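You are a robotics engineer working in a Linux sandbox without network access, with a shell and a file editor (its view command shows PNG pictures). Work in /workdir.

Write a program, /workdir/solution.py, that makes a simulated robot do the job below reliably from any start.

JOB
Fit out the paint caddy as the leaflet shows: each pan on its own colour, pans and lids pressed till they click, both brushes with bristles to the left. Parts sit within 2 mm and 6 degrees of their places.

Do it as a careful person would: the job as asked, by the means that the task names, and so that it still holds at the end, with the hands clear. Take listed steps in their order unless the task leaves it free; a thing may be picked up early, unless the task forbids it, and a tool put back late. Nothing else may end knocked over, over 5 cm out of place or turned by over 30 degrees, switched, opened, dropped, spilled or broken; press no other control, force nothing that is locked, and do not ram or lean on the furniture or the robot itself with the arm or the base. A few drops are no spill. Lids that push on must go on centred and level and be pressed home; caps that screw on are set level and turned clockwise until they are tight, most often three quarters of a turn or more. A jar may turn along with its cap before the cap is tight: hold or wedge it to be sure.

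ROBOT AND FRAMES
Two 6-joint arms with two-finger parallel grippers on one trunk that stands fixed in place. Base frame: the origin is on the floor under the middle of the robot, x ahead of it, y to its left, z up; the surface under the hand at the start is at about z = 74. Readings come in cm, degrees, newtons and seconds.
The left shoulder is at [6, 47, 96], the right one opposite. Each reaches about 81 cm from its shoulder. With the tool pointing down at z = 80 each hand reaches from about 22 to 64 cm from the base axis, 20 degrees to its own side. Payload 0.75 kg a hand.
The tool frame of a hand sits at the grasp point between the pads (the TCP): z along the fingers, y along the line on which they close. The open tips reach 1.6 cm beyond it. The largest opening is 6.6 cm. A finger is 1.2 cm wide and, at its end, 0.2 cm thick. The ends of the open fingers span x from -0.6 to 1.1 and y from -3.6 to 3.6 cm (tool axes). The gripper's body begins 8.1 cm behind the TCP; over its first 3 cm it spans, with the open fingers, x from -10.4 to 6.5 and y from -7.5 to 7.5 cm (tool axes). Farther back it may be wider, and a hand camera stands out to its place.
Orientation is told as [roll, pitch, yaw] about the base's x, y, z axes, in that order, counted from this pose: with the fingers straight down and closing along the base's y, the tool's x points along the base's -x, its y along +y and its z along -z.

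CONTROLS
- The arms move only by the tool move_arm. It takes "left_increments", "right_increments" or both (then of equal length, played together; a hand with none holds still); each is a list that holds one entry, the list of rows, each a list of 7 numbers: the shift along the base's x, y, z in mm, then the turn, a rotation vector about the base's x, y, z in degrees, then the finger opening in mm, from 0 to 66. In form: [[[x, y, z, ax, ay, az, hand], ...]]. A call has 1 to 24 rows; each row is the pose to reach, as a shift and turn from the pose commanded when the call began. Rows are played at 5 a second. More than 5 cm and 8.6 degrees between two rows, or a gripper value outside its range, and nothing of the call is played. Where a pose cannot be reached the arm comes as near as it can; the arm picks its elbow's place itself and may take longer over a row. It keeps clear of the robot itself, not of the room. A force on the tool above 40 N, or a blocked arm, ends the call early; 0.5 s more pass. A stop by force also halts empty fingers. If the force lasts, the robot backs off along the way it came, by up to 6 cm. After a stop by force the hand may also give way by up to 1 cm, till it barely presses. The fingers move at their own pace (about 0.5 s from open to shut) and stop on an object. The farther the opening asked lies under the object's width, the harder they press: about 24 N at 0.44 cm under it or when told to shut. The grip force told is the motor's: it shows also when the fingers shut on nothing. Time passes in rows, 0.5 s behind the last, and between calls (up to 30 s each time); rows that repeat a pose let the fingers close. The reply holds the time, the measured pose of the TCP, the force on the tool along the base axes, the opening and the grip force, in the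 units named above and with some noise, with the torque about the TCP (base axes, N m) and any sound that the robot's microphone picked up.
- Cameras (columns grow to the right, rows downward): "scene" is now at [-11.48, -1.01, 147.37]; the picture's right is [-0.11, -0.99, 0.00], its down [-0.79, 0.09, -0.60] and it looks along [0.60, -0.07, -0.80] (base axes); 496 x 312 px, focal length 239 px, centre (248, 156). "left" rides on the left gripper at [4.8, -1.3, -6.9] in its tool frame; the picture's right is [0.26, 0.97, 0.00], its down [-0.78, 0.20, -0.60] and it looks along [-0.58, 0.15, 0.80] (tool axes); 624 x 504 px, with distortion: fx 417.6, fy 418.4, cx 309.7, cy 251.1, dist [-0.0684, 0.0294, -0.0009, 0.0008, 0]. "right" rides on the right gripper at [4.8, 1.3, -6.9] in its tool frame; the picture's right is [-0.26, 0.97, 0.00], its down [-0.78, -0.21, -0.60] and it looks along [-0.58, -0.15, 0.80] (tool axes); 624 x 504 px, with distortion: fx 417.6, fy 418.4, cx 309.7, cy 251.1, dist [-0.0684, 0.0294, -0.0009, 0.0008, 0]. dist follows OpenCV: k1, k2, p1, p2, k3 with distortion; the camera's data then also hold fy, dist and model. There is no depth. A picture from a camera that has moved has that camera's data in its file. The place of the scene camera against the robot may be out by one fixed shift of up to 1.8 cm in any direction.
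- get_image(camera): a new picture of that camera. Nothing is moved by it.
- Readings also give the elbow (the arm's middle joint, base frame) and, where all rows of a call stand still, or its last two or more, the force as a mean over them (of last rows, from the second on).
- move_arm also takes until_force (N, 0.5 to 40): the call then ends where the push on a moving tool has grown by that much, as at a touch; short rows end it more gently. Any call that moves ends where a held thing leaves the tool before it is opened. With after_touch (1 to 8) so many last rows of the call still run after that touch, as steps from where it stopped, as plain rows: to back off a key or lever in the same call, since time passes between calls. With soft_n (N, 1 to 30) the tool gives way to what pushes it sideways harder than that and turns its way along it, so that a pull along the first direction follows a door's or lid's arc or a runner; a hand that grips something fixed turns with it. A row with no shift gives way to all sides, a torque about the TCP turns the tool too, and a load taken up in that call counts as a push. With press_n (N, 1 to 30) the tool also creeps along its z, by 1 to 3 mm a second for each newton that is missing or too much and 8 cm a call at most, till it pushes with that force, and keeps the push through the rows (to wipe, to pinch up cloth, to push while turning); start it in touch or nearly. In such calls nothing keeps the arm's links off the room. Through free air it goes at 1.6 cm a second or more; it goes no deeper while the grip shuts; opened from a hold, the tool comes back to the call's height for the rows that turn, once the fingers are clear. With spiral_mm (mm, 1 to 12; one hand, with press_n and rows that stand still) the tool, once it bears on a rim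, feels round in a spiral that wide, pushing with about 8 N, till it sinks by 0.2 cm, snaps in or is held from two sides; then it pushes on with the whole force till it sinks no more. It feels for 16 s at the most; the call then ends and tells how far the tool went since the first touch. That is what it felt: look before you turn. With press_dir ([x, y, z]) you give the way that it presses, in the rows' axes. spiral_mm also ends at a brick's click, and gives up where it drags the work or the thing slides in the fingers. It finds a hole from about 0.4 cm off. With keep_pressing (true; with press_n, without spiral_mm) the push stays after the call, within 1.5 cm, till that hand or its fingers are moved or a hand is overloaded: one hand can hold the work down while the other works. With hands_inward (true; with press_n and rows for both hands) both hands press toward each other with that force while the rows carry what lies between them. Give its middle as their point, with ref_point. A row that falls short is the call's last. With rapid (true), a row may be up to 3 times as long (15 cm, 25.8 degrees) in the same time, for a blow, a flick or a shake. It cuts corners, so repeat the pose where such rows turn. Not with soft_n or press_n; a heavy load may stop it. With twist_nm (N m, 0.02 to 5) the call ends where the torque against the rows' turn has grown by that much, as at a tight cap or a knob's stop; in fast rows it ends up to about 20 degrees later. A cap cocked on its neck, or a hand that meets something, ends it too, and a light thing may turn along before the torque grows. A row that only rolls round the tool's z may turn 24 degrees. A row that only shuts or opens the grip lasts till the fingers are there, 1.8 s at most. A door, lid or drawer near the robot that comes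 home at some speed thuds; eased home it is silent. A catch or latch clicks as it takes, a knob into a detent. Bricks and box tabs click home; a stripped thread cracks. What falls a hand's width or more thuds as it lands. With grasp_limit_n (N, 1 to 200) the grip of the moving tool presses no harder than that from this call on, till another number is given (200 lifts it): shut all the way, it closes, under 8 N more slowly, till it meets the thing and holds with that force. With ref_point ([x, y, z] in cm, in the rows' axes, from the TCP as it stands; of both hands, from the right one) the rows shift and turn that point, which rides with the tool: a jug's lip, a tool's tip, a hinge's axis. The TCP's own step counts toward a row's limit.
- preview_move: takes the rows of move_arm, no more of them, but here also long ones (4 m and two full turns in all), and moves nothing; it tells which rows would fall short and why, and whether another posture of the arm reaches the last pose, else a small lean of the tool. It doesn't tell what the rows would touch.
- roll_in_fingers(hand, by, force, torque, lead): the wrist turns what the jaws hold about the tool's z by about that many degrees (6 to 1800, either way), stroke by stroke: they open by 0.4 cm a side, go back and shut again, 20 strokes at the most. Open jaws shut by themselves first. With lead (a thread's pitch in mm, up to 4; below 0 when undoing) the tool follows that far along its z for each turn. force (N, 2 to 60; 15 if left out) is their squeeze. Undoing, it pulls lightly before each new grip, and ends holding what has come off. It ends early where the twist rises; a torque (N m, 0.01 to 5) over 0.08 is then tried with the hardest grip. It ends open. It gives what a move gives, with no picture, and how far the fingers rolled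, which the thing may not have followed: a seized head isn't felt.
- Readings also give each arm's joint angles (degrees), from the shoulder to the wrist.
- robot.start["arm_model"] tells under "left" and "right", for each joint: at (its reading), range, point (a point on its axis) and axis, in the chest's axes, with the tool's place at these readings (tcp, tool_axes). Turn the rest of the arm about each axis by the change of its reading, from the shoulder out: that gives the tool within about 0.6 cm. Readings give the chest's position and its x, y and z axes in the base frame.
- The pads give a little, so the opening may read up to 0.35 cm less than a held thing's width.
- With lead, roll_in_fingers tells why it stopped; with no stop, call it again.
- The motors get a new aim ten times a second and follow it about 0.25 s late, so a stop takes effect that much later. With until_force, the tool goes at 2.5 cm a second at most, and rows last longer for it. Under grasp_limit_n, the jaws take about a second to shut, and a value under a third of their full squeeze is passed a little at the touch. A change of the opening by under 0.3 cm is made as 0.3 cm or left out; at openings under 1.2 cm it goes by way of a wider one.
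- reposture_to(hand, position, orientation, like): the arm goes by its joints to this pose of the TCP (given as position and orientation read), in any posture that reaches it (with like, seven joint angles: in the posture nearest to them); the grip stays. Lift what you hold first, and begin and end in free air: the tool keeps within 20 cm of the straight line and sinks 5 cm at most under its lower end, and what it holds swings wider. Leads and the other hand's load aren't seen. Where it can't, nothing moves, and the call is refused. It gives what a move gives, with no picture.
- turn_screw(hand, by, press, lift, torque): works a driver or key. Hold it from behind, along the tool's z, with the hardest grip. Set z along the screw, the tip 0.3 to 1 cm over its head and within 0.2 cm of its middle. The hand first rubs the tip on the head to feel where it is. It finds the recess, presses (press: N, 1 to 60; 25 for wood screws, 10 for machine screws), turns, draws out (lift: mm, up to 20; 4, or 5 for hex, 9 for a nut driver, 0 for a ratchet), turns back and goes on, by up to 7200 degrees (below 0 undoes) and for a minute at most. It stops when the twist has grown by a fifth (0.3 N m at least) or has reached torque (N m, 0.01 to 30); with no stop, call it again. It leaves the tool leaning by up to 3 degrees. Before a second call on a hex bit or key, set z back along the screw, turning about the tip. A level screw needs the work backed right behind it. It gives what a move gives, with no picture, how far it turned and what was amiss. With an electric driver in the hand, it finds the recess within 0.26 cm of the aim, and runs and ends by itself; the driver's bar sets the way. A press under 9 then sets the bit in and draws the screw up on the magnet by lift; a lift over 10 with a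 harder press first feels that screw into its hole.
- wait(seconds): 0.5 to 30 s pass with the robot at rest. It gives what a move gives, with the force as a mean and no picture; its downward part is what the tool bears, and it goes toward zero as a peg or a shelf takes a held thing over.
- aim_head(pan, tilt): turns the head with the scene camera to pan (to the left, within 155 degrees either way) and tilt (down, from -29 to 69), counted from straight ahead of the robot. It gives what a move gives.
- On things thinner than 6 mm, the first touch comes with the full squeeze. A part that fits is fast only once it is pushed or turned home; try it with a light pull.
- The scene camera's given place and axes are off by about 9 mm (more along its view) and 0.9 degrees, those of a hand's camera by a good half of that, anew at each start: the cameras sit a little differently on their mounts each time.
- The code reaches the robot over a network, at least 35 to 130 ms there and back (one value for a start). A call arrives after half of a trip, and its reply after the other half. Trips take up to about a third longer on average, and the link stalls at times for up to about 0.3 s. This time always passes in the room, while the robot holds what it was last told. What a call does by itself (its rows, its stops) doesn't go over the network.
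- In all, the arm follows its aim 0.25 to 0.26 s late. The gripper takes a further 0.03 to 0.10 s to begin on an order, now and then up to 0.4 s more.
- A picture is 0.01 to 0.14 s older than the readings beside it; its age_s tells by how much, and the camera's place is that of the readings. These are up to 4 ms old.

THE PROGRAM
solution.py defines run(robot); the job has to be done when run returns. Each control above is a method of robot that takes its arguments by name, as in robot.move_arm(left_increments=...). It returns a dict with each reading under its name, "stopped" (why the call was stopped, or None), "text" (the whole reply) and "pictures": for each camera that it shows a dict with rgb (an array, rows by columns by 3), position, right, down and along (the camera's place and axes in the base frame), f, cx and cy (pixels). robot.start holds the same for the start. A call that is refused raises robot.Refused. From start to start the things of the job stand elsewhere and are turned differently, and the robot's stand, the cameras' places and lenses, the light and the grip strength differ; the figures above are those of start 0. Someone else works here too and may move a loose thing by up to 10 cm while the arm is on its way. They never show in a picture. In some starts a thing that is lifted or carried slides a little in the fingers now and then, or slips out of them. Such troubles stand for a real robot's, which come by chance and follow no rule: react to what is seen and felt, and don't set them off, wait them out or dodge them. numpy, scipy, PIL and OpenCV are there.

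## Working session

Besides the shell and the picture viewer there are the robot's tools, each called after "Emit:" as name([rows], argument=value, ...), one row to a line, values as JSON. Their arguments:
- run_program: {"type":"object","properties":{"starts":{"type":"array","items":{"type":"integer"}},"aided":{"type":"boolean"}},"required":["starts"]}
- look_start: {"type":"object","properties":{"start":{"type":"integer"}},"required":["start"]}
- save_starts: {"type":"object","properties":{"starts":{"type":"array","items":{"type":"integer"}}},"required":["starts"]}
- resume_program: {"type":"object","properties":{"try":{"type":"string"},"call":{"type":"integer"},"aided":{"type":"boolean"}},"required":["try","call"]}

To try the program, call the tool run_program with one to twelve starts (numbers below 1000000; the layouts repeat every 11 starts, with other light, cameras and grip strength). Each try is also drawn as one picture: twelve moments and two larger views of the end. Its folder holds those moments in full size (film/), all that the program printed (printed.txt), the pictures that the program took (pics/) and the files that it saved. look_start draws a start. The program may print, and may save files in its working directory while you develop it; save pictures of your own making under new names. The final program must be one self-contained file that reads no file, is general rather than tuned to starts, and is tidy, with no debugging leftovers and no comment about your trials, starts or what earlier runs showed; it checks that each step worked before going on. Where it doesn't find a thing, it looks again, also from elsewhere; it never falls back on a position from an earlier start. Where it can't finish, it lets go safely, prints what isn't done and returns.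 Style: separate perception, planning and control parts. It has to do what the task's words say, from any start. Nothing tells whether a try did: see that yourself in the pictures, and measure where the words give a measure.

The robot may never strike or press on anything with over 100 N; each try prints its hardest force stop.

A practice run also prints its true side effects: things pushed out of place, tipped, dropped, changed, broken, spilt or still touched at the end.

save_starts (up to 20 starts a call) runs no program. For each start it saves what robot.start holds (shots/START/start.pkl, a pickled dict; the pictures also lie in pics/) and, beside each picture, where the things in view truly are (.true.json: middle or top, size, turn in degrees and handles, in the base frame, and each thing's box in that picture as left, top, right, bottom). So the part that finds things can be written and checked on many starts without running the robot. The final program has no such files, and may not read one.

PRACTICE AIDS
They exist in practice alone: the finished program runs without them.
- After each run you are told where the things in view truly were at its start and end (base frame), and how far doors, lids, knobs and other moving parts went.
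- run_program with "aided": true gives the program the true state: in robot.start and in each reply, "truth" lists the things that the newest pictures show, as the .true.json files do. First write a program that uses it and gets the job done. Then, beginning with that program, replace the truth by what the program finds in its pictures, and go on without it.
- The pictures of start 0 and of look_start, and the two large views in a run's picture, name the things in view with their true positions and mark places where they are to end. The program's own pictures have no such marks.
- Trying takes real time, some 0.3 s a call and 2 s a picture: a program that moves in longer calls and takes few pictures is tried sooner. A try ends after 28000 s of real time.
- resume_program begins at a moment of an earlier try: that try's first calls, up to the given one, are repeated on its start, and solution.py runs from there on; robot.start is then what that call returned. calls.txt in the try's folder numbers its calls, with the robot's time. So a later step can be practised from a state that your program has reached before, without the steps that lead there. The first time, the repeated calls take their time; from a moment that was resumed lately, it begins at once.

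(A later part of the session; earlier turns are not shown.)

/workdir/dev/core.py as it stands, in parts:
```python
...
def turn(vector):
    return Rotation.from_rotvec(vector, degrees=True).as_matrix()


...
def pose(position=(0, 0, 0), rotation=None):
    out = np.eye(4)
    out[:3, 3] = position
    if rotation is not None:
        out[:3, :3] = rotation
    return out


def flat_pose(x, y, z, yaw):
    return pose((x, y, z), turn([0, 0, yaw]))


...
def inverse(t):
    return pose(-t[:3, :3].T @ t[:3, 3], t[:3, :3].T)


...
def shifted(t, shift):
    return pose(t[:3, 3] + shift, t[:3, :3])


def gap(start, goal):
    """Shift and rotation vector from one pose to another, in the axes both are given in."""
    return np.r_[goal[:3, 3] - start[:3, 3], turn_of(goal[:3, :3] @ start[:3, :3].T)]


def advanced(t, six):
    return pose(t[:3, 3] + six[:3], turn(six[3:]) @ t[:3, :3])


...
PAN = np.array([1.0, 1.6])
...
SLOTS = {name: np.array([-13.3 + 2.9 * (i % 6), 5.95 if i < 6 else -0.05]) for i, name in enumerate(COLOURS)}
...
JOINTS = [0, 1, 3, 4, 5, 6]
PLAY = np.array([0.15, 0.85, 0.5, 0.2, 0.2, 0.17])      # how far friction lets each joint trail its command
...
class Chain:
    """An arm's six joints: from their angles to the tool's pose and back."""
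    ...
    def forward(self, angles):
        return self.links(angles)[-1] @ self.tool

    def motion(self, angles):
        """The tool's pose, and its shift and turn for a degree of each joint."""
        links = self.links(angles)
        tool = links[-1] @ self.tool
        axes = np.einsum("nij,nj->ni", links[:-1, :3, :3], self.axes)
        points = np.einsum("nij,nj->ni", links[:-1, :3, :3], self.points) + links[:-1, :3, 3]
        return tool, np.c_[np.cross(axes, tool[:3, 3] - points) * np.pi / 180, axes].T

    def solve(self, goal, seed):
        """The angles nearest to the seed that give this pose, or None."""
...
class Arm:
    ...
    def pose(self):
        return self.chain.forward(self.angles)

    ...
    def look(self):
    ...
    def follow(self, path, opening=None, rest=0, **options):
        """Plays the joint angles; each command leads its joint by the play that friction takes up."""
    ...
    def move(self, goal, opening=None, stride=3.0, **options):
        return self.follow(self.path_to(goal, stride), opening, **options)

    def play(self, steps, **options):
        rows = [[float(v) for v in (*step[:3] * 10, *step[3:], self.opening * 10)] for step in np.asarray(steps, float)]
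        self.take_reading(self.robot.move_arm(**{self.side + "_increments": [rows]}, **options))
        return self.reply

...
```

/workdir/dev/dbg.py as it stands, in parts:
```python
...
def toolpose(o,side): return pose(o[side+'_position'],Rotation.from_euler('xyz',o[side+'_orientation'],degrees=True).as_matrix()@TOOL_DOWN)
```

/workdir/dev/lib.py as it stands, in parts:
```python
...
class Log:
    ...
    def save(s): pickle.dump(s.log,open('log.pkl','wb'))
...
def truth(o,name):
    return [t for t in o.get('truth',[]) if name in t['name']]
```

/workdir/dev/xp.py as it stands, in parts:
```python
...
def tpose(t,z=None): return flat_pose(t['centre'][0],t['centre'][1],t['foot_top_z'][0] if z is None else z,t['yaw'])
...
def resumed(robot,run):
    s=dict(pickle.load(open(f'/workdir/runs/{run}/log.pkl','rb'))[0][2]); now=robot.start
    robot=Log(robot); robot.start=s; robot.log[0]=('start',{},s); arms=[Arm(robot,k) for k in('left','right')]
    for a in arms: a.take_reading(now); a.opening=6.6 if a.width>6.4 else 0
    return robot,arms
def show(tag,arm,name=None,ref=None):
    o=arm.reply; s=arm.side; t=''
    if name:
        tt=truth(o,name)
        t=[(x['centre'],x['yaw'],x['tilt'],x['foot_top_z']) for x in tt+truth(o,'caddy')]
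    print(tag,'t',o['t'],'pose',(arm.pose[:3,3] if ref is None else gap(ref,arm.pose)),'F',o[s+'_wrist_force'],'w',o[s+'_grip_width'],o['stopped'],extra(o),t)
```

```bash
cd /workdir && cut -c1-260 $(ls -d runs/* | tail -1)/printed.txt | head -14
```

```text
down [-0.   -0.5  -0.43 -0.02  0.4  -0.07] [ 0.1  -0.18  0.69 -0.47 -0.26 -0.09] [4.6, -9.0, 0.3]
down [-0.   -0.63  0.02 -0.02  0.08 -0.08] [ 0.06 -0.1   0.59 -0.47 -0.26 -0.09] [5.4, -8.3, -0.5]
down [-0.03 -0.64 -0.3   0.02  0.32 -0.11] [ 0.11 -0.17  0.76 -0.57 -0.27 -0.08] [3.2, -6.7, 1.1]
down [-0.03 -0.73 -0.09  0.02  0.2  -0.11] [ 0.09 -0.13  0.74 -0.57 -0.27 -0.08] [3.0, -6.1, 0.1]
down [-0.04 -0.75 -0.12  0.06  0.15 -0.14] [ 0.11 -0.16  0.77 -0.67 -0.29 -0.08] [4.0, -6.4, 1.5]
down [-0.04 -0.75 -0.4   0.05  0.43 -0.13] [ 0.13 -0.2   0.91 -0.67 -0.29 -0.08] [1.3, -4.4, 1.0]
down [ 0.01 -0.79  0.03 -0.02  0.22 -0.06] [ 0.04 -0.09  0.73 -0.47 -0.26 -0.09] [3.7, -7.6, 0.3]
down slow [-0.04 -0.8  -0.35  0.05  0.42 -0.13] [ 0.12 -0.19  0.93 -0.67 -0.29 -0.08] [2.6, -3.1, 2.2]
down slow [-0.02 -0.82 -0.63  0.03  0.5  -0.09] [ 0.17 -0.3   1.09 -0.86 -0.41 -0.07] [0.9, -3.0, 2.2]
down slow [-0.04 -0.85 -0.43  0.03  0.34 -0.12] [ 0.17 -0.26  1.02 -0.86 -0.41 -0.07] [2.3, -5.3, 1.9]
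down slow [-0.06 -0.93 -0.17  0.05  0.38 -0.15] [ 0.12 -0.14  0.97 -0.67 -0.29 -0.08] [1.5, -2.9, 1.9]
down slow [-0.07 -0.84 -0.75  0.06  0.55 -0.15] [ 0.22 -0.33  1.17 -0.95 -0.42 -0.07] [1.2, -0.9, 2.7]
down slow [-0.05 -0.82 -0.57  0.03  0.45 -0.12] [ 0.19 -0.28  1.06 -0.86 -0.41 -0.07] [1.6, -4.1, 1.0]
down slow [-0.05 -0.84 -0.59  0.03  0.49 -0.12] [ 0.19 -0.28  1.09 -0.86 -0.41 -0.07] [1.9, -3.8, 1.8]
```

```bash
cd /workdir && cat >> dev/xp.py <<'E'
STIFF=np.array([2.4,2.4,2.3,1.,1.,1.])
def through(arm,poses,**kw):
    q=arm.angles; path=[]
    for T in poses: q=arm.chain.solve(T,q); path.append(q)
    return arm.follow(path,**kw)
def jsteps(arm,dqs,**kw):
    q=arm.read_angles+arm.lead; o=arm.chain.forward(q)
    arm.lead=arm.lead+dqs[-1]
    before=arm.read_angles
    r=arm.play([gap(o,arm.chain.forward(q+d)) for d in dqs],**kw)
    arm.lead=arm.lead-(arm.read_angles-before)
    return r
def flex(arm,F):
    J=arm.chain.motion(arm.angles)[1][:3]*180/np.pi/100
    return J.T@np.array(F,float)/STIFF
E
cat > solution.py <<'E'
import sys; sys.path.insert(0,'/workdir/dev')
from xp import *
def run(robot):
    o=robot.start
    robot,(L,A)=resumed(robot,'009_start9')
    try:
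        L.offsets,L.mount,C=pickle.load(open('/workdir/runs/009_start9/cal.pkl','rb'))
        L.move(shifted(L.pose,[0,0,1])); L.look(); o=robot.log[-1][2]
        t=truth(o,'white')[0]; H=inverse(L.pose)@flat_pose(*t['centre'][:2],t['foot_top_z'][0],5); print(H)
        rng=np.random.default_rng(0)
        for k in range(8):
            L.look(); c=truth(robot.log[-1][2],'caddy')[0]; C=tpose(c,75.8)
            s=np.array([(1,1),(-1,-1),(1,-1),(-1,1)][k%4]); err=rng.uniform(-1,1,3)*[.03,.03,.3]
            S=C@flat_pose(*(SLOTS['white']+err[:2]),0,err[2]); a=np.r_[s*PAN,0]
            def at(off,z,w=1): return S@pose(a+np.r_[s*off,z],turn([-2*s[1]*w,3*s[0]*w,0]))@pose(-a)@inverse(H)
            L.move(at(-.2,1.2)); L.move(at(-.2,.5),stride=.3); show(f'above {s}',L,'white',at(0,0))
            L.move(at(-.2,-.15),stride=.15); show('   down',L,'white',at(0,0))
            jsteps(L,[flex(L,[0,0,-2])*u for u in (.5,1)]); show('   load',L,'white',at(0,0))
            for i in range(5):
                e=gap(L.pose,at(.1,0))
                if e[2]>.25: break
                J=L.chain.motion(L.angles)[1][:2][:,[0,4]]; d=np.zeros(6); d[[0,4]]=np.linalg.solve(J,e[:2])
                for j in (0,4):
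                    if L.lead[j]*np.sign(d[j])<PLAY[j]: d[j]+=np.sign(d[j])*PLAY[j]-L.lead[j]
                jsteps(L,[d*u for u in np.linspace(.2,1,5)]); show('   slide',L,'white',at(0,0))
            L.move(shifted(L.pose,[0,0,1.5]),stride=.4)
    finally: robot.save()
E
```

```text
(no output)
```

Emit:
resume_program(try="009_start9", call=74, aided=true)

```text
start 9: the program ran to its end; ended at 168 s after 61 calls; force stops 0; side effects: pc white is still touched; picture: runs/015_start9/film.png
truly, at the start (base frame, cm): paint caddy middle [43.9, -6.1, 75.6], turned 5.0 degrees; steel water cup middle [41.8, -47.2, 75.8], turned -104.0 degrees; china mixing dish middle [34.3, -41.7, 74.9], turned 108.0 degrees; pocket brush middle [64.4, -33.0, 76.0], turned 156.0 degrees; steel water cup middle [51.6, -33.1, 75.8], turned -165.0 degrees; china mixing dish middle [31.5, -28.7, 74.9], turned -88.0 degrees; pocket brush middle [68.5, -34.7, 76.0], turned 156.0 degrees; white paint pan middle [45.9, 39.9, 74.8], turned 176.0 degrees; yellow paint pan middle [29.8, 27.1, 74.8], turned -109.0 degrees; orange paint pan middle [55.6, 22.0, 74.8], turned 152.0 degrees; red paint pan middle [43.7, 9.3, 74.8], turned 23.0 degrees; pink paint pan middle [52.6, 40.2, 74.8], turned -37.0 degrees; purple paint pan middle [49.2, 15.7, 74.8], turned 163.0 degrees; blue paint pan middle [40.2, 16.8, 74.8], turned 0.0 degrees; teal paint pan middle [66.6, 32.6, 74.8], turned 106.0 degrees; green paint pan middle [43.4, 27.2, 74.8], turned 5.0 degrees
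truly, at the end (base frame, cm): paint caddy middle [43.8, -6.1, 75.6], turned 5.0 degrees; steel water cup middle [41.8, -47.2, 75.8], turned -104.0 degrees; china mixing dish middle [34.3, -41.7, 74.9], turned 108.0 degrees; pocket brush middle [64.4, -33.0, 76.0], turned 156.0 degrees; steel water cup middle [51.6, -33.1, 75.8], turned -165.0 degrees; china mixing dish middle [31.5, -28.7, 74.9], turned -88.0 degrees; pocket brush middle [68.5, -34.7, 76.0], turned 156.0 degrees; white paint pan middle [29.5, -1.0, 77.9], turned 6.0 degrees; yellow paint pan middle [29.8, 27.1, 74.8], turned -109.0 degrees; orange paint pan middle [55.6, 22.0, 74.8], turned 152.0 degrees; blue paint pan middle [40.2, 16.8, 74.8], turned 0.0 degrees; teal paint pan middle [66.6, 32.6, 74.8], turned 106.0 degrees; green paint pan middle [43.4, 27.2, 74.8], turned 5.0 degrees; gold paint pan middle [62.1, 18.8, 74.8], turned -154.0 degrees; black paint pan middle [39.7, 33.4, 74.8], turned -42.0 degrees; water cup lid middle [29.4, -21.8, 74.6], turned 80.0 degrees
 0.0, 4.0] w 3.1 None [] [([29.9, -1.2, 76.7], 5.0, 10, [75.8, 77.7]), ([43.8, -6.1, 75.6], 5.0, 0, [74.0, 77.1])]
   load t 142.6 pose [-0.13  0.09 -0.2   0.41 -0.11 -0.01] F [1.7, -2.6, 10.3] w 3.1 None [] [([29.9, -1.2, 76.7], 5.0, 10, [75.8, 77.6]), ([43.8, -6.1, 75.6], 5.0, 0, [74.0, 77.2])]
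   slide t 144.2 pose [-0.12  0.08 -0.2   0.4  -0.11  0.09] F [-5.4, 8.8, 10.6] w 3.1 None [] [([29.9, -1.2, 76.7], 5.0, 10, [75.8, 77.6]), ([43.8, -6.1, 75.6], 5.0, 0, [74.0, 77.2])]
   slide t 145.8 pose [-0.08  0.01 -0.37  0.3  -0.02  0.1 ] F [-3.6, 4.1, 6.0] w 3.1 None [] [([29.9, -1.3, 76.5], 5.0, 10, [75.6, 77.5]), ([43.8, -6.1, 75.6], 5.0, 0, [74.0, 77.2])]
above [-1 -1] t 149.5 pose [ 0.5   0.06  0.71 -0.21 -0.37  0.16] F [-6.3, 11.9, 2.0] w 3.1 None [] [([30.4, -1.3, 77.6], 6.0, 5, [76.7, 78.6]), ([43.8, -6.1, 75.6], 5.0, 0, [74.0, 77.1])]
   down t 151.5 pose [ 0.04  0.42 -0.3   0.14  0.19 -0.18] F [0.4, 1.4, 2.8] w 3.1 None [] [([29.9, -0.9, 76.6], 5.0, 6, [75.7, 77.6]), ([43.8, -6.1, 75.6], 5.0, 0, [74.0, 77.1])]
   load t 152.5 pose [ 0.05  0.46 -0.39 -0.06  0.17 -0.2 ] F [3.8, -8.7, 10.8] w 3.1 None [] [([29.9, -0.9, 76.6], 5.0, 5, [75.6, 77.5]), ([43.8, -6.1, 75.6], 5.0, 0, [74.0, 77.2])]
above [ 1 -1] t 156.3 pose [-0.26 -0.08  0.6  -0.18 -0.29 -0.47] F [-6.4, 12.6, 2.0] w 3.1 None [] [([29.7, -1.4, 77.5], 5.0, 10, [76.5, 78.6]), ([43.8, -6.1, 75.6], 5.0, 0, [74.0, 77.1])]
   down t 158.1 pose [-0.39  0.44 -0.32  0.45  0.48 -0.06] F [0.5, -1.9, 4.3] w 3.1 None [] [([29.6, -0.9, 76.6], 5.0, 11, [75.6, 77.7]), ([43.8, -6.1, 75.6], 5.0, 0, [74.0, 77.1])]
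   load t 159.1 pose [-0.38  0.44 -0.31  0.34  0.38  0.24] F [1.7, -5.1, 10.4] w 3.1 None [] [([29.6, -0.9, 76.6], 6.0, 11, [75.6, 77.7]), ([43.8, -6.1, 75.6], 5.0, 0, [74.0, 77.2])]
above [-1  1] t 162.8 pose [ 0.22  0.08  0.38  0.17 -0.1   0.04] F [-4.3, 7.5, 1.7] w 3.1 None [] [([30.1, -1.2, 77.3], 5.0, 4, [76.5, 78.2]), ([43.8, -6.1, 75.6], 5.0, 0, [74.0, 77.1])]
   down t 164.2 pose [ 0.45 -0.54  0.29 -0.8  -0.4   0.01] F [-4.0, 7.6, 2.9] w 3.1 None [] [([30.3, -1.9, 77.2], 5.0, 4, [76.4, 78.1]), ([43.8, -6.1, 75.6], 5.0, 0, [74.0, 77.1])]
   load t 165.2 pose [ 0.3  -0.51 -0.17 -0.64  0.11 -0.19] F [-2.7, 4.9, 2.7] w 3.1 None [] [([30.2, -1.8, 76.8], 5.0, 4, [75.9, 77.7]), ([43.8, -6.1, 75.6], 5.0, 0, [74.0, 77.1])]
   slide t 166.9 pose [-0.23  0.14 -0.34  1.48  0.91 -0.  ] F [-3.9, 7.9, 2.3] w 3.1 None [] [([29.6, -1.1, 76.6], 5.0, 5, [75.7, 77.5]), ([43.8, -6.1, 75.6], 5.0, 0, [74.0, 77.1])]
```

```bash
cd /workdir && cut -c1-260 $(ls -d runs/* | tail -1)/printed.txt | sed 's/w 3.0. None//; s/\[74.0, 77..\]//' | head -48
```

```text
[[ 1.   -0.    0.   -0.77]
 [-0.   -1.   -0.   -0.12]
 [ 0.    0.   -1.    2.39]
 [ 0.    0.    0.    1.  ]]
above [1 1] t 99.8 pose [-0.4  -0.17  0.57 -0.08  0.22 -0.32] F [0.0, -0.2, 3.0]  [] [([29.7, -1.5, 77.3], 5.0, 3, [76.4, 78.2]), ([43.9, -6.1, 75.6], 5.0, 0, )]
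   down t 101.6 pose [ 0.01 -0.38  0.06 -0.36 -0.39  0.38] F [-5.2, 7.6, 2.9]  [] [([30.2, -1.7, 76.8], 5.0, 3, [75.9, 77.6]), ([43.9, -6.1, 75.6], 5.0, 0, )]
   load t 102.6 pose [ 0.03 -0.39 -0.14 -0.36 -0.49  0.37] F [-3.3, 5.7, 4.9]  [] [([30.2, -1.7, 76.6], 5.0, 3, [75.7, 77.4]), ([43.9, -6.1, 75.6], 5.0, 0, )]
   slide t 104.2 pose [ 0.07 -0.04 -0.21  0.31 -0.03  0.53] F [0.3, -2.1, 2.2]  [] [([30.2, -1.4, 76.5], 6.0, 3, [75.7, 77.3]), ([43.9, -6.1, 75.6], 5.0, 0, )]
   slide t 105.8 pose [-0.    0.07 -0.17  0.79  0.21  0.41] F [-1.5, 0.8, 2.5]  [] [([30.1, -1.2, 76.5], 5.0, 3, [75.7, 77.4]), ([43.9, -6.1, 75.6], 5.0, 0, )]
   slide t 107.4 pose [ 0.01  0.03 -0.24  0.69  0.2   0.41] F [-6.1, 9.8, 2.7]  [] [([30.2, -1.3, 76.5], 5.0, 3, [75.6, 77.3]), ([43.9, -6.1, 75.6], 5.0, 0, )]
   slide t 109.0 pose [ 0.02  0.03 -0.26  0.69  0.2   0.51] F [3.2, -7.3, 2.8]  [] [([30.2, -1.3, 76.5], 6.0, 3, [75.6, 77.3]), ([43.9, -6.1, 75.6], 5.0, 0, )]
above [-1 -1] t 113.0 pose [ 0.55  0.09  0.72 -0.3  -0.38  0.03] F [-5.1, 11.0, 2.7]  [] [([30.6, -1.2, 77.4], 6.0, 5, [76.5, 78.3]), ([43.9, -6.1, 75.6], 5.0, 0, )]
   down t 115.0 pose [ 0.16  0.44 -0.11  0.13  0.19  0.11] F [-3.7, 8.0, 4.9]  [] [([30.2, -0.9, 76.6], 6.0, 4, [75.7, 77.5]), ([43.9, -6.1, 75.6], 5.0, 0, )]
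   load t 116.0 pose [ 0.16  0.44 -0.12  0.02  0.28  0.21] F [-2.0, 5.0, 8.1]  [] [([30.2, -0.9, 76.6], 6.0, 4, [75.7, 77.5]), ([43.9, -6.1, 75.6], 5.0, 0, )]
   slide t 117.6 pose [ 0.16  0.43 -0.16 -0.17  0.16  0.19] F [2.3, 1.0, 15.2]  [] [([30.2, -0.9, 76.6], 6.0, 4, [75.7, 77.5]), ([43.9, -6.1, 75.6], 5.0, 0, )]
   slide t 119.2 pose [-0.03 -0.03 -0.59 -0.94 -0.2  -0.36] F [-4.7, 10.9, 6.5]  [] [([30.0, -1.4, 76.2], 5.0, 2, [75.4, 77.0]), ([43.9, -6.1, 75.6], 5.0, 0, )]
above [ 1 -1] t 123.3 pose [-0.57 -0.22  0.48 -0.32 -0.09 -0.48] F [-0.8, 3.8, 2.0]  [] [([29.5, -1.6, 77.2], 5.0, 4, [76.3, 78.1]), ([43.8, -6.1, 75.6], 5.0, 0, )]
   down t 125.1 pose [-0.45  0.35 -0.18  0.35  0.28 -0.26] F [0.4, -5.4, 8.3]  [] [([29.6, -1.0, 76.6], 5.0, 5, [75.7, 77.5]), ([43.8, -6.1, 75.6], 5.0, 0, )]
   load t 126.1 pose [-0.44  0.35 -0.18  0.46  0.09 -0.07] F [-3.5, 4.6, 8.6]  [] [([29.6, -1.0, 76.6], 5.0, 5, [75.7, 77.5]), ([43.8, -6.1, 75.6], 5.0, 0, )]
   slide t 127.7 pose [-0.33  0.26 -0.24 -0.13 -0.16  0.06] F [-1.6, -1.4, 16.6] w 3.1 None [] [([29.7, -1.0, 76.6], 6.0, 6, [75.6, 77.5]), ([43.8, -6.1, 75.6], 5.0, 0, )]
   slide t 129.3 pose [ 0.13 -0.04 -0.65 -1.37 -0.77  0.21] F [-4.1, 4.4, 9.1] w 3.1 None [] [([30.1, -1.4, 76.3], 6.0, 9, [75.3, 77.2]), ([43.8, -6.1, 75.6], 5.0, 0, )]
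above [-1  1] t 133.0 pose [ 0.65 -0.14  0.78 -0.07 -0.55  0.14] F [-5.7, 10.6, 2.8] w 3.1 None [] [([30.6, -1.4, 77.7], 5.0, 3, [76.9, 78.5]), ([43.8, -6.1, 75.6], 5.0, 0, )]
   down t 135.1 pose [-0.04 -0.1  -0.4  -0.06  0.38 -0.  ] F [1.3, -3.2, 6.2] w 3.1 None [] [([29.9, -1.4, 76.5], 5.0, 4, [75.7, 77.4]), ([43.8, -6.1, 75.6], 5.0, 0, )]
   load t 136.1 pose [-0.03 -0.1  -0.4  -0.05  0.37 -0.1 ] F [1.5, -2.3, 9.8] w 3.1 None [] [([29.9, -1.4, 76.5], 5.0, 4, [75.7, 77.4]), ([43.8, -6.1, 75.6], 5.0, 0, )]
above [1 1] t 140.0 pose [-0.49 -0.36  0.5  -0.02  0.23 -0.24] F [-6.6, 10.9, 2.7] w 3.1 None [] [([29.5, -1.7, 77.4], 5.0, 10, [76.5, 78.4]), ([43.8, -6.1, 75.6], 5.0, 0, )]
   down t 141.6 pose [-0.14  0.08 -0.17  0.31 -0.12 -0.1 ] F [-1.3, 0.0, 4.0] w 3.1 None [] [([29.9, -1.2, 76.7], 5.0, 10, [75.8, 77.7]), ([43.8, -6.1, 75.6], 5.0, 0, )]
   load t 142.6 pose [-0.13  0.09 -0.2   0.41 -0.11 -0.01] F [1.7, -2.6, 10.3] w 3.1 None [] [([29.9, -1.2, 76.7], 5.0, 10, [75.8, 77.6]), ([43.8, -6.1, 75.6], 5.0, 0, )]
   slide t 144.2 pose [-0.12  0.08 -0.2   0.4  -0.11  0.09] F [-5.4, 8.8, 10.6] w 3.1 None [] [([29.9, -1.2, 76.7], 5.0, 10, [75.8, 77.6]), ([43.8, -6.1, 75.6], 5.0, 0, )]
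   slide t 145.8 pose [-0.08  0.01 -0.37  0.3  -0.02  0.1 ] F [-3.6, 4.1, 6.0] w 3.1 None [] [([29.9, -1.3, 76.5], 5.0, 10, [75.6, 77.5]), ([43.8, -6.1, 75.6], 5.0, 0, )]
above [-1 -1] t 149.5 pose [ 0.5   0.06  0.71 -0.21 -0.37  0.16] F [-6.3, 11.9, 2.0] w 3.1 None [] [([30.4, -1.3, 77.6], 6.0, 5, [76.7, 78.6]), ([43.8, -6.1, 75.6], 5.0, 0, )]
   down t 151.5 pose [ 0.04  0.42 -0.3   0.14  0.19 -0.18] F [0.4, 1.4, 2.8] w 3.1 None [] [([29.9, -0.9, 76.6], 5.0, 6, [75.7, 77.6]), ([43.8, -6.1, 75.6], 5.0, 0, )]
   load t 152.5 pose [ 0.05  0.46 -0.39 -0.06  0.17 -0.2 ] F [3.8, -8.7, 10.8] w 3.1 None [] [([29.9, -0.9, 76.6], 5.0, 5, [75.6, 77.5]), ([43.8, -6.1, 75.6], 5.0, 0, )]
above [ 1 -1] t 156.3 pose [-0.26 -0.08  0.6  -0.18 -0.29 -0.47] F [-6.4, 12.6, 2.0] w 3.1 None [] [([29.7, -1.4, 77.5], 5.0, 10, [76.5, 78.6]), ([43.8, -6.1, 75.6], 5.0, 0, )]
   down t 158.1 pose [-0.39  0.44 -0.32  0.45  0.48 -0.06] F [0.5, -1.9, 4.3] w 3.1 None [] [([29.6, -0.9, 76.6], 5.0, 11, [75.6, 77.7]), ([43.8, -6.1, 75.6], 5.0, 0, )]
   load t 159.1 pose [-0.38  0.44 -0.31  0.34  0.38  0.24] F [1.7, -5.1, 10.4] w 3.1 None [] [([29.6, -0.9, 76.6], 6.0, 11, [75.6, 77.7]), ([43.8, -6.1, 75.6], 5.0, 0, )]
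above [-1  1] t 162.8 pose [ 0.22  0.08  0.38  0.17 -0.1   0.04] F [-4.3, 7.5, 1.7] w 3.1 None [] [([30.1, -1.2, 77.3], 5.0, 4, [76.5, 78.2]), ([43.8, -6.1, 75.6], 5.0, 0, )]
   down t 164.2 pose [ 0.45 -0.54  0.29 -0.8  -0.4   0.01] F [-4.0, 7.6, 2.9] w 3.1 None [] [([30.3, -1.9, 77.2], 5.0, 4, [76.4, 78.1]), ([43.8, -6.1, 75.6], 5.0, 0, )]
   load t 165.2 pose [ 0.3  -0.51 -0.17 -0.64  0.11 -0.19] F [-2.7, 4.9, 2.7] w 3.1 None [] [([30.2, -1.8, 76.8], 5.0, 4, [75.9, 77.7]), ([43.8, -6.1, 75.6], 5.0, 0, )]
   slide t 166.9 pose [-0.23  0.14 -0.34  1.48  0.91 -0.  ] F [-3.9, 7.9, 2.3] w 3.1 None [] [([29.6, -1.1, 76.6], 5.0, 5, [75.7, 77.5]), ([43.8, -6.1, 75.6], 5.0, 0, )]
```

```bash
cd /workdir && cat > tmp/an9.py <<'E'
import sys; sys.path.insert(0,'/workdir/dev')
from dbg import *
def load(run,side='left'):
    log=pickle.load(open(f'runs/{run}/log.pkl','rb')); K=Chain(log[0][2],side); T=None; out=[]
    for n,kw,o in log[1:]:
        if n!='move_arm' or side+'_increments' not in kw: continue
        rows=np.array(kw[side+'_increments'][0]); q=np.array(o[side+'_joint angles'])[JOINTS]; tp=toolpose(o,side)
        r=least_squares(lambda x:np.r_[gap(K.forward(x),tp)/[.01,.01,.01,.035,.035,.035],(x-q)/.035],q).x
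        if T is None: T=tp; path=[r]
        else:
            path=[K.solve(advanced(T,np.r_[w[:3]/10,w[3:6]]),r) for w in rows]; T=advanced(T,np.r_[rows[-1,:3]/10,rows[-1,3:6]])
        tool,J=K.motion(r); J=J.copy(); J[:3]*=180/np.pi/100
        Jw=J.copy(); Jw[:3]+=np.cross(J[3:].T,-0.2*tool[:3,2]).T
        out.append((np.array(path),r,-Jw.T@np.r_[o[side+'_wrist_force'],o[side+'_ft_torque']],o['t']))
    return out
if __name__=='__main__':
    out=load(sys.argv[1]); QC=np.array([o[0][-1] for o in out]); QR=np.array([o[1] for o in out]); TAU=np.array([o[2] for o in out]); D=QC-QR
    im=np.full((1260,1600,3),255,np.uint8); dx=1580//len(D)
    for j in range(6):
        a,b=np.polyfit(D[:,j],TAU[:,j],1); print(j,a,b,np.corrcoef(D[:,j],TAU[:,j])[0,1],np.std(TAU[:,j]),np.std(D[:,j]))
        sc=60 if j in(1,2) else 120
        for A,col in((D[:,j]-D[:,j].mean(),(0,0,0)),((TAU[:,j]-TAU[:,j].mean())/TAU[:,j].std()*D[:,j].std(),(0,0,255)),(np.clip(np.r_[0,np.diff(QR[:,j])],-.8,.8),(0,160,0))):
            pts=np.c_[np.arange(len(A))*dx+10,105+210*j-A*sc].astype(np.int32)
            if col[1]==0: cv2.polylines(im,[pts],False,col,1,cv2.LINE_AA)
            for p in pts: cv2.circle(im,tuple(p),3,col,-1)
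        cv2.line(im,(0,105+210*j),(1600,105+210*j),(200,200,200))
    cv2.imwrite('tmp/a.png',im)
E
python3 tmp/an9.py 015_start9; python3 tmp/an9.py 012_start9;  python3 tmp/an9.py 014_start9; python3 tmp/an9.py 010_start9
```

```text
0 1.1761463008759903 0.07057700584245694 0.6948189696055896 0.4336214092351843 0.2561657342622393
1 2.7543382447295808 -2.8760937874097396 0.9423187469862901 3.1502421128867155 1.0777660318950053
2 0.863494800358668 0.38401599231792216 0.2082650640547847 1.4531144785551184 0.3504745828573756
3 0.1559317381662314 0.0007186457919511508 0.4478368408459257 0.06953990478364092 0.19971900292570757
4 0.3106226536033614 0.050442003267520706 0.4185853973481758 0.25366083189999283 0.3418254234866866
5 0.006024512143737452 0.007391276670704569 0.03853699215194297 0.028789226923875217 0.18415602550974525
0 1.603294879119188 -0.01157463952323407 0.13979796475867529 0.30574876792269173 0.0266595097631366
1 1.6121400501521006 -2.0400948304455198 0.5262836668475148 0.46104118667460553 0.15050705195739603
2 1.2356621805799395 -0.5459758096009864 0.299507130457518 0.3377103783691508 0.0818562451297128
3 0.09770698843739524 -0.027141253895123583 0.15163557563383193 0.024175224981447713 0.03751854616303168
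4 1.1099766425056206 0.22015986975964988 0.7055121201178065 0.12564122323213112 0.07985880277318232
5 0.02280985471067994 -0.015253378924376696 0.06753044540956502 0.019729760516949347 0.05841157396367835
0 0.0306543267139074 -0.0450438789203537 0.005549666908274021 0.258365906895023 0.04677462783976298
1 2.3856629179098148 -3.7741706078633106 0.9155816202737361 1.110309195805687 0.4261200041585374
2 1.6131697710942399 0.18296746599455926 0.6861986346361965 0.72490780500179 0.3083561042009452
3 0.3188544546791551 -0.011468266243086995 0.5926135012303232 0.06029323104629053 0.1120592239703368
4 0.4346045331917468 -0.1326113477212949 0.43020578097366013 0.18076879319651276 0.17893918243706122
5 -0.004409347015688061 -0.006812205857436652 -0.022855028322626314 0.027374034583383992 0.14188820555103507
0 0.7944709796332022 -0.031165626306539605 0.46392832796567357 0.3203924544009523 0.18709196367585018
1 2.7966437445174166 2.9584750137749376 0.9196452238547648 3.080046441585386 1.0128390520987307
2 1.4862718570473712 -1.2498176404073646 0.5502258493280962 1.512126412969826 0.5597973452317421
3 0.2677740822313587 0.0013098660408904454 0.6643870071355533 0.07490886078206316 0.18585993613798843
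4 0.360080656962014 0.27619446330466074 0.5400177845313658 0.2456852791349849 0.3684575040764852
5 0.03451876666172891 -0.005374090775732345 0.16522167588763062 0.03677515347357136 0.17602171443352352
```

View /workdir/tmp/a.png

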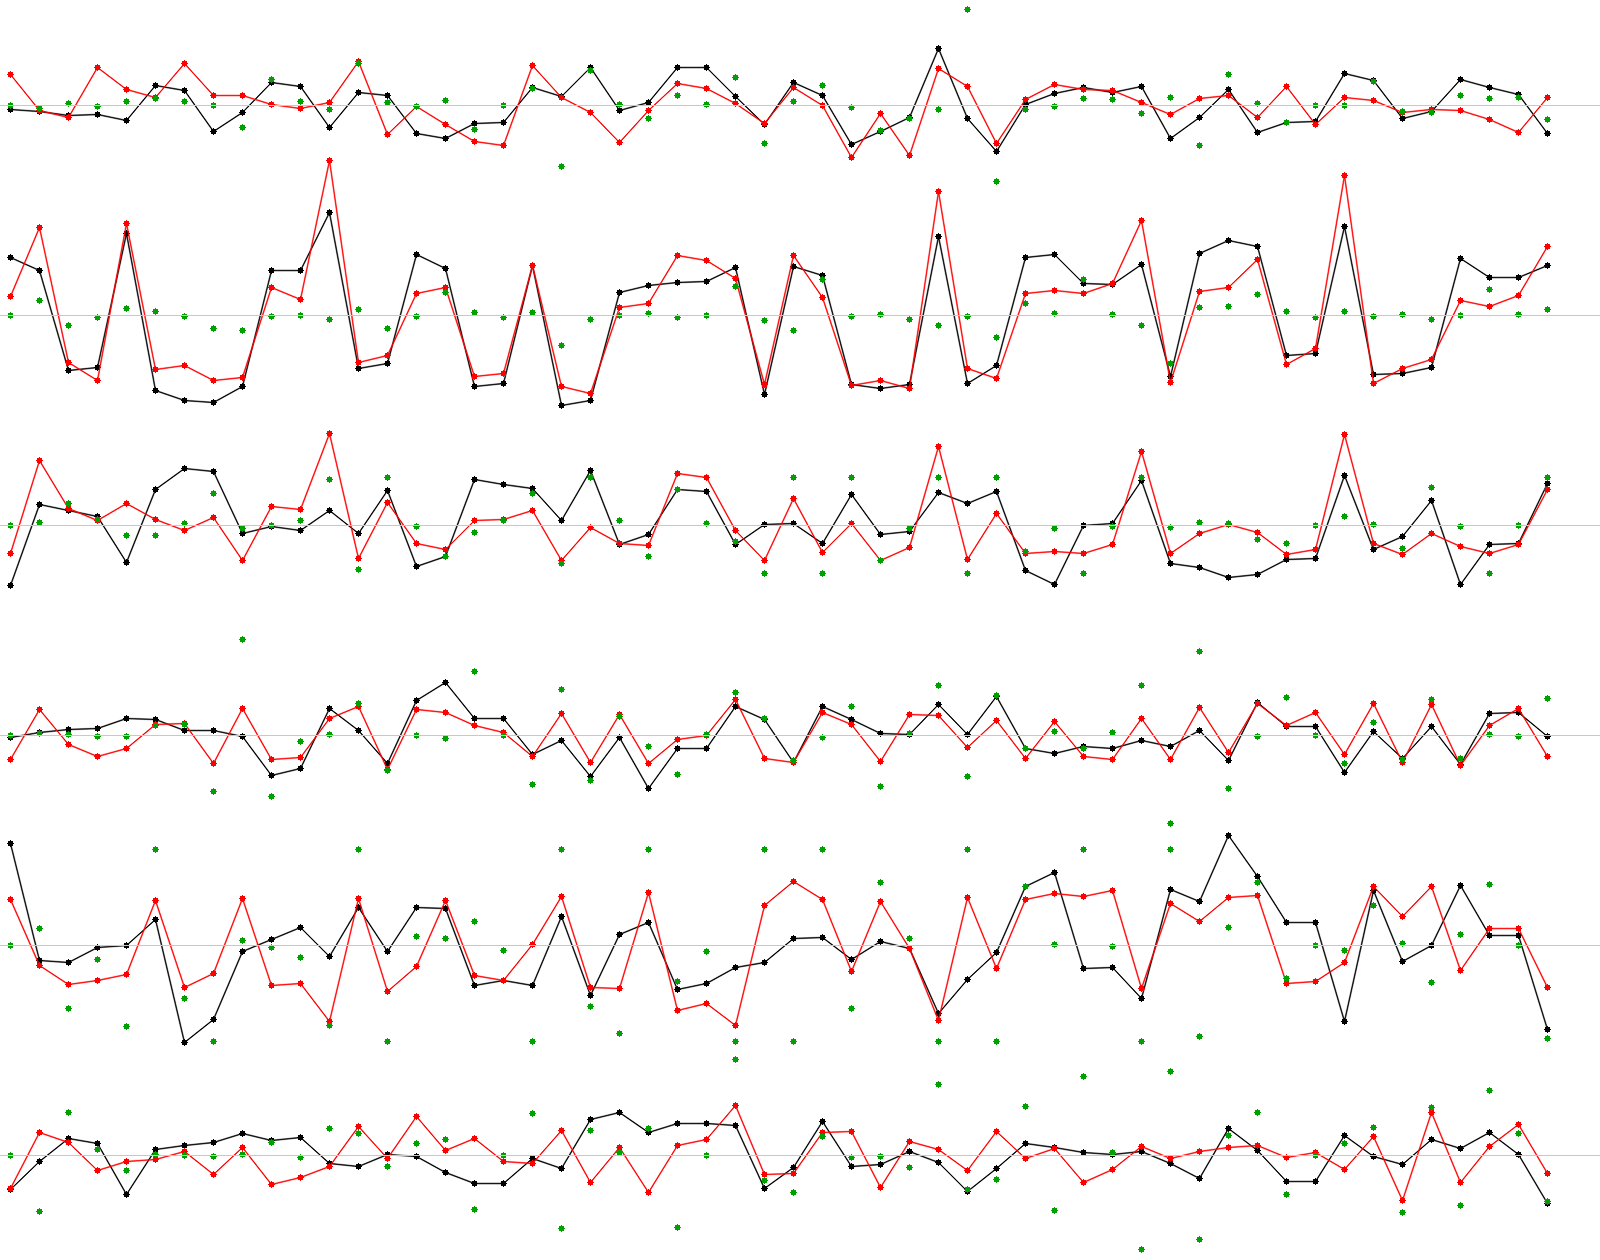

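```bash
cd /workdir && cat > tmp/an10.py <<'E'
import sys; sys.path.insert(0,'/workdir/tmp')
from an9 import *
log=pickle.load(open('runs/009_start9/log.pkl','rb')); K=Chain(log[0][2],'left')
k=np.array([2.4,2.4,2.4,1.1,1.1,1.1])
for run in sys.argv[1:]:
    out=load(run); E=np.array([gap(K.forward(o[0][-1]),K.forward(o[1]+o[2]/k)) for o in out]); E-=E.mean(0)
    az=-np.radians(out[0][1][0]); R=np.array([[np.cos(az),np.sin(az),0],[-np.sin(az),np.cos(az),0],[0,0,1]])
    prev=out[0][0][-1]
    for o,e in zip(out,E):
        st=gap(K.forward(prev),K.forward(o[0][-1])); prev=o[0][-1]
        print(len(o[0]),'step',(R@st[:3]*10).round(1),(R@st[3:]).round(1),'  target-cmd rad,tan,z',(R@e[:3]*10).round(1),R@e[3:],'tau',o[2])
E
python3 tmp/an10.py 010_start9 | head -45;  python3 tmp/an10.py 014_start9 | head -24
```

```text
1 step [0. 0. 0.] [0. 0. 0.]   target-cmd rad,tan,z [ 1.2 -1.9  2.9] [ 0.06 -0.69  0.01] tau [ 0.43  1.23 -1.02 -0.07  0.23 -0.05]
1 step [-5.   0.3 -6.9] [-0.   0.6 -0.1]   target-cmd rad,tan,z [ -8.8  -0.5 -14.2] [-0.06  2.    0.08] tau [-0.07  4.73  3.16  0.09 -0.14  0.04]
1 step [ 6.   0.1 16.1] [-0.  -2.1  0.6]   target-cmd rad,tan,z [0.2 0.1 0.2] [ 0.07 -0.06 -0.16] tau [-0.18 -2.1   1.   -0.02 -0.24  0.03]
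1 step [0. 0. 0.] [-0.  0. -0.]   target-cmd rad,tan,z [ 2.5 -2.4  5. ] [ 0.12 -0.73 -0.46] tau [ 0.54 -3.05  0.47 -0.07 -0.22 -0.02]
5 step [  0.6   0.1 -17.6] [-0.1  0.7 -0.5]   target-cmd rad,tan,z [ -7.4  -1.5 -10.4] [0.17 1.48 0.03] tau [ 0.22  4.92  1.23 -0.04 -0.19 -0.01]
1 step [-5.1 -3.6 19.3] [-0.1  0.5  0. ]   target-cmd rad,tan,z [2.5 1.4 1.2] [ 0.08 -0.36  0.03] tau [ 0.1  -2.49  0.52  0.04  0.22 -0.  ]
1 step [ 3.5  0.2 -0.1] [ 0.  -1.3  0.1]   target-cmd rad,tan,z [ 2.9 -1.2  1.6] [-0.01 -0.1  -0.22] tau [ 0.6  -2.3   0.01  0.05 -0.27  0.01]
1 step [ 0.5  4.8 -0.1] [ 0.4 -0.5  0.2]   target-cmd rad,tan,z [ 2.5 -2.2  2.8] [ 0.12 -0.2  -0.47] tau [ 0.13 -3.03  0.61 -0.09 -0.19 -0.03]
1 step [ 3.9 -2.2  5.3] [-0.7 -0.5  0.4]   target-cmd rad,tan,z [ 2.5 -1.4  3.6] [-0.08 -0.38 -0.26] tau [ 0.13 -2.88 -1.32  0.1   0.23  0.02]
1 step [ -6.4  -1.6 -18.5] [ 0.8  2.1 -0.7]   target-cmd rad,tan,z [-0.7  0.9 -0.4] [-0.24 -0.03  0.13] tau [ 0.    1.69  1.1  -0.08 -0.25 -0.05]
1 step [ 0. -0.  0.] [-0.  0. -0.]   target-cmd rad,tan,z [0.4 1.  1.9] [-0.19 -0.37  0.09] tau [-0.05  1.07  0.95 -0.07 -0.24 -0.04]
7 step [ -5.8   2.  -13.4] [-0.4  1.1  0.6]   target-cmd rad,tan,z [-13.3  -1.4 -20.7] [ 0.14  2.73 -0.22] tau [ 0.04  8.09  4.37  0.06 -0.45 -0.02]
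1 step [ 7.6 -6.4 28.8] [-0.1 -1.8 -0.5]   target-cmd rad,tan,z [ 3.5 -1.7  3.3] [-0.04 -0.68  0.  ] tau [ 0.62 -2.11 -1.25  0.1   0.23  0.05]
1 step [-4.8  2.  -7. ] [ 0.5  0.3 -0.2]   target-cmd rad,tan,z [1.9 1.9 1.1] [-0.12 -0.38  0.31] tau [-0.42 -1.76  1.25 -0.11 -0.29 -0.  ]
1 step [  0.4   1.3 -10.6] [-0.5  0.9  0.6]   target-cmd rad,tan,z [ 1.3 -1.4  3.4] [ 0.19 -0.63 -0.23] tau [-0.02  1.36 -0.57  0.09 -0.14  0.07]
1 step [ 1.4 -0.3  0.3] [-0.1 -0.2  0.1]   target-cmd rad,tan,z [ 0.6 -0.3  1.5] [ 0.34 -0.22 -0.17] tau [-0.28  1.66 -0.86  0.08  0.22  0.01]
1 step [ 0.8  0.  12.6] [-0.2 -1.2 -0.4]   target-cmd rad,tan,z [3.6 1.  4. ] [ 0.1  -0.58  0.28] tau [-0.53 -2.82  0.48  0.04 -0.2   0.03]
1 step [ 0. -0. -0.] [-0.  0.  0.]   target-cmd rad,tan,z [3.2 1.3 3.4] [ 0.12 -0.53  0.26] tau [-0.58 -2.68  0.52  0.02 -0.22 -0.01]
4 step [ -5.4  -1.7 -21.2] [ 0.7  1.5 -0.2]   target-cmd rad,tan,z [-0.1 -1.1 -0.6] [-0.09  0.25 -0.03] tau [ 0.56  2.81  0.93 -0.06 -0.02 -0.01]
1 step [ 8.6  3.8 32.4] [-0.5 -2.2  0. ]   target-cmd rad,tan,z [ 4.3 -0.1  3.6] [-0.1  -0.74  0.22] tau [ 0.11 -3.34 -1.34  0.08  0.24  0.05]
1 step [-5.8 -2.7 -8.7] [ 0.6  0.6 -0.1]   target-cmd rad,tan,z [5.6 2.5 6.6] [-0.24 -0.98  0.12] tau [-0.11 -3.67  0.17 -0.08 -0.26 -0.04]
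1 step [  2.1   1.8 -11.2] [-0.4  0.4  0.6]   target-cmd rad,tan,z [2.  1.4 2. ] [-0.08 -0.56 -0.11] tau [-0.54  0.68 -0.6   0.07 -0.27  0.02]
1 step [-2.   2.1  0.4] [ 0.5  0.8 -0.1]   target-cmd rad,tan,z [ 1.9 -0.7  3.2] [-0.34 -0.39 -0.05] tau [-0.07  0.88 -0.67 -0.09  0.27 -0.06]
1 step [-4.7 -3.3 -6.5] [-0.   0.5 -0.9]   target-cmd rad,tan,z [-4.6  1.4 -8.3] [-0.1   1.14 -0.02] tau [ 0.31  3.32  2.59 -0.01 -0.39  0.02]
1 step [0. 0. 0.] [-0.  0. -0.]   target-cmd rad,tan,z [-3.9  1.6 -7. ] [-0.11  0.96  0.03] tau [ 0.24  3.04  2.42  0.01 -0.35  0.03]
5 step [ 7.5 -2.2 -1.3] [-0.6 -1.3  1.1]   target-cmd rad,tan,z [-0.4  1.  -1. ] [ 0.12 -0.02 -0.16] tau [ 0.03  2.14  0.02  0.13 -0.48  0.09]
1 step [ 4.2  5.  27.5] [-0.1 -0.8 -0.3]   target-cmd rad,tan,z [3.1 0.1 4.5] [ 0.19 -0.46  0.1 ] tau [-0.26 -3.23 -1.36 -0.07  0.19 -0.03]
1 step [ -8.9  -1.7 -26. ] [ 0.5  1.8 -0.7]   target-cmd rad,tan,z [-5.   0.3 -6.3] [-0.13  1.19  0.21] tau [ 0.25  3.32  1.43 -0.08  0.32 -0.03]
1 step [ 6.5 -2.   5.2] [-0.4 -0.6  0.6]   target-cmd rad,tan,z [1.6 1.3 3.7] [ 0.14 -0.35 -0.24] tau [-0.01  1.15 -0.99  0.08  0.23  0.04]
1 step [-0.9  3.7  9.6] [-0.1 -1.   0.1]   target-cmd rad,tan,z [3.9 0.1 5.3] [ 0.09 -0.81  0.07] tau [-0.75 -3.29  0.34  0.04 -0.17  0.05]
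1 step [4.8 2.7 6.6] [ 0.5 -0.7 -0.1]   target-cmd rad,tan,z [ 2.7 -1.3  3.6] [ 0.09 -0.45 -0.18] tau [-0.12 -3.02 -1.33 -0.08  0.22 -0.05]
1 step [0. 0. 0.] [0. 0. 0.]   target-cmd rad,tan,z [3.  1.7 5.1] [-0.05 -0.7   0.21] tau [-0.72 -3.46 -0.76  0.08 -0.04  0.03]
6 step [-10.6  -7.1 -28.9] [-0.6  2.4  0.3]   target-cmd rad,tan,z [-10.7   3.  -16.2] [0.17 2.43 0.22] tau [ 0.53  6.55  3.8   0.07 -0.45  0.01]
1 step [ 8.4 -2.7 29. ] [ 0.5 -2.  -1.3]   target-cmd rad,tan,z [ 3.8 -2.   4.7] [ 0.05 -0.46  0.03] tau [ 0.27 -2.45 -1.32 -0.03  0.24 -0.02]
1 step [-5.7  6.7 -9.1] [-0.6  0.5  1.2]   target-cmd rad,tan,z [ 3.8 -0.6  6.2] [ 0.26 -0.89 -0.13] tau [-0.55 -2.93  0.76  0.05 -0.16  0.05]
1 step [  0.2  -1.6 -10.3] [0.5 1.3 0. ]   target-cmd rad,tan,z [ 1.3 -0.4  3.6] [-0.04 -0.55 -0.11] tau [ 0.08  1.35 -1.03 -0.07  0.22 -0.  ]
1 step [ 1.  -0.8  0.7] [-0.  -0.1 -0.6]   target-cmd rad,tan,z [ 0.1 -0.8  2.4] [-0.18 -0.36  0.01] tau [ 0.29  1.5  -0.95  0.05  0.26  0.02]
1 step [ 0.8 -0.8  0.6] [ 0.1 -0.   0.5]   target-cmd rad,tan,z [1.7 0.4 3. ] [-0.04 -0.15 -0.01] tau [ 0.22  1.39 -1.01 -0.07  0.24 -0.04]
1 step [ 0.  0. -0.] [-0.  0. -0.]   target-cmd rad,tan,z [0.1 0.  0.3] [-0.04  0.24 -0.01] tau [ 0.2   1.89 -0.6  -0.07  0.27 -0.02]
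5 step [ -5.7  -1.3 -11.2] [-0.4  0.3 -0.5]   target-cmd rad,tan,z [ -8.5   1.  -13.3] [-0.09  2.01  0.15] tau [ 0.04  5.05  3.57  0.06 -0.27  0.02]
1 step [ 9.1  5.8 32.8] [ 0.7 -2.1  0.6]   target-cmd rad,tan,z [ 1.7 -2.2  3.2] [-0.01 -0.54 -0.14] tau [-0.13 -3.15 -1.01 -0.08  0.21 -0.  ]
1 step [ -3.   -1.1 -20.1] [-0.8  1.2 -0.3]   target-cmd rad,tan,z [-0.6 -1.5  2.1] [-0.04 -0.2   0.09] tau [ 0.09  1.48 -0.11  0.1   0.11  0.01]
1 step [-2.9 -2.4 -2.8] [ 0.6  1.  -0.2]   target-cmd rad,tan,z [-0.5  0.2  2. ] [-0.14 -0.46 -0.05] tau [ 0.14  1.67  0.28 -0.05  0.24  0.02]
1 step [-0.3  1.7 -1.3] [-0.4  0.2  0.7]   target-cmd rad,tan,z [-2.9 -0.8 -3.6] [ 0.15  0.4  -0.24] tau [-0.17  3.11 -0.08  0.11  0.25  0.02]
1 step [ 7.9  0.3 16.8] [-0.1 -2.5 -0.5]   target-cmd rad,tan,z [ 2.5 -2.2  3.2] [ 0.05 -0.72 -0.04] tau [ 0.26 -2.23 -1.09  0.04 -0.24  0.  ]
1 step [0. 0. 0.] [0. 0. 0.]   target-cmd rad,tan,z [ 0.9 -1.4 -1.9] [ 0.01  0.17 -0.1 ] tau [ 0.32 -2.64 -0.97 -0.03  0.12  0.  ]
2 step [-0.1 -0.1  0. ] [-0. -0.  0.]   target-cmd rad,tan,z [0.3 0.8 1. ] [ 0.02 -0.27  0.2 ] tau [-0.23 -2.45  0.58  0.06 -0.26  0.02]
5 step [-0.  0. -0.] [ 0. -0. -0.]   target-cmd rad,tan,z [0.  0.1 0.6] [ 0.02 -0.02  0.07] tau [-0.07 -0.72  0.8   0.07 -0.24  0.01]
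5 step [ 0. -0.  0.] [-0.  0.  0.]   target-cmd rad,tan,z [ 0.1 -2.1  1.7] [ 0.02 -0.29 -0.17] tau [ 0.51 -1.14  0.56  0.07 -0.25  0.  ]
5 step [-0.  0. -0.] [-0. -0. -0.]   target-cmd rad,tan,z [-0.6  0.8 -1. ] [0.03 0.04 0.08] tau [-0.17 -0.14  0.76  0.04 -0.26  0.01]
5 step [ 0. -0.  0.] [0. 0. 0.]   target-cmd rad,tan,z [0.2 0.4 1.4] [ 0.01 -0.2   0.05] tau [-0.1  -0.61  0.45  0.06 -0.23  0.  ]
5 step [-0.  0. -0.] [-0. -0. -0.]   target-cmd rad,tan,z [-0.9 -1.2 -1.8] [-0.03  0.08 -0.11] tau [ 0.31  0.05  0.86  0.09 -0.28  0.  ]
5 step [-0.  0. -0.] [ 0. -0. -0.]   target-cmd rad,tan,z [0.3 2.1 0.6] [ 0.04 -0.07  0.19] tau [-0.48 -0.    0.46  0.   -0.25 -0.01]
5 step [ 0. -0.  0.] [0. 0. 0.]   target-cmd rad,tan,z [-0.9  0.4  0.8] [ 0.04 -0.07  0.04] tau [-0.14 -0.62  0.66  0.03 -0.23  0.01]
12 step [-0.  0. -0.] [-0. -0. -0.]   target-cmd rad,tan,z [-1.  -1.7 -2.5] [-0.    0.28 -0.16] tau [ 0.44  0.68  0.74  0.05 -0.26  0.02]
12 step [-0.  0. -0.] [ 0. -0. -0.]   target-cmd rad,tan,z [ 0.6  1.3 -0.6] [ 0.   -0.04  0.13] tau [-0.32  0.68  0.6   0.06 -0.31 -0.01]
12 step [ 0. -0.  0.] [-0.  0. -0.]   target-cmd rad,tan,z [ 0.1  1.2 -0.4] [ 0.03 -0.03  0.13] tau [-0.26  0.37  0.8   0.04 -0.28  0.02]
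12 step [ 0. -0.  0.] [-0.  0. -0.]   target-cmd rad,tan,z [-0.8  0.5 -1.2] [0.04 0.21 0.04] tau [-0.04  0.55  0.58  0.01 -0.27  0.02]
12 step [-0.  0. -0.] [-0. -0. -0.]   target-cmd rad,tan,z [ 0.3 -1.  -1.8] [ 0.01  0.14 -0.1 ] tau [ 0.32  1.15  0.66  0.04 -0.23  0.02]
12 step [ 0. -0.  0.] [0. 0. 0.]   target-cmd rad,tan,z [1.1 1.5 1.9] [ 0.05 -0.28  0.14] tau [-0.29  0.04  0.48  0.02 -0.21  0.03]
12 step [-0.  0. -0.] [ 0. -0. -0.]   target-cmd rad,tan,z [0.4 0.6 0.2] [ 0.01 -0.03  0.08] tau [-0.08  0.45  0.67  0.06 -0.24  0.03]
5 step [0. 0. 0.] [-0.  0. -0.]   target-cmd rad,tan,z [0.5 1.4 2.1] [-0.21 -0.31  0.06] tau [-0.51  0.45 -1.12 -0.06 -0.24 -0.04]
5 step [-0.  0.  0.] [ 0. -0.  0.]   target-cmd rad,tan,z [-0.9 -0.3 -0.8] [-0.12  0.14 -0.11] tau [-0.08  1.21 -1.   -0.04 -0.22 -0.04]
5 step [-0. -0. -0.] [ 0. -0.  0.]   target-cmd rad,tan,z [ 0.1 -1.1  0.2] [ 0.06 -0.06  0.2 ] tau [ 0.11  1.35 -1.04 -0.1  -0.26 -0.03]
5 step [ 0.  0. -0.] [-0.  0. -0.]   target-cmd rad,tan,z [1.1 1.7 0.7] [ 0.06 -0.09 -0.05] tau [-0.5   1.22 -1.02 -0.08 -0.25 -0.06]
5 step [-0.  0.  0.] [-0. -0. -0.]   target-cmd rad,tan,z [-1.4 -0.4 -2.2] [-0.17  0.42 -0.21] tau [ 0.07  1.82 -0.67 -0.08 -0.23 -0.01]
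5 step [ 0. -0. -0.] [0. 0. 0.]   target-cmd rad,tan,z [-1.2  1.7 -1.5] [0.01 0.39 0.25] tau [-0.42  1.72 -0.79 -0.06 -0.08 -0.06]
5 step [-0.  0. -0.] [ 0. -0.  0.]   target-cmd rad,tan,z [-0.5 -1.2 -1.3] [0.08 0.28 0.11] tau [ 0.02  1.77 -0.51 -0.04 -0.2  -0.04]
11 step [ 0. -0.  0.] [-0.  0. -0.]   target-cmd rad,tan,z [ 1.5 -2.1  3.3] [-0.07 -0.32 -0.07] tau [ 0.3   0.81 -1.33 -0.09 -0.14  0.01]
```

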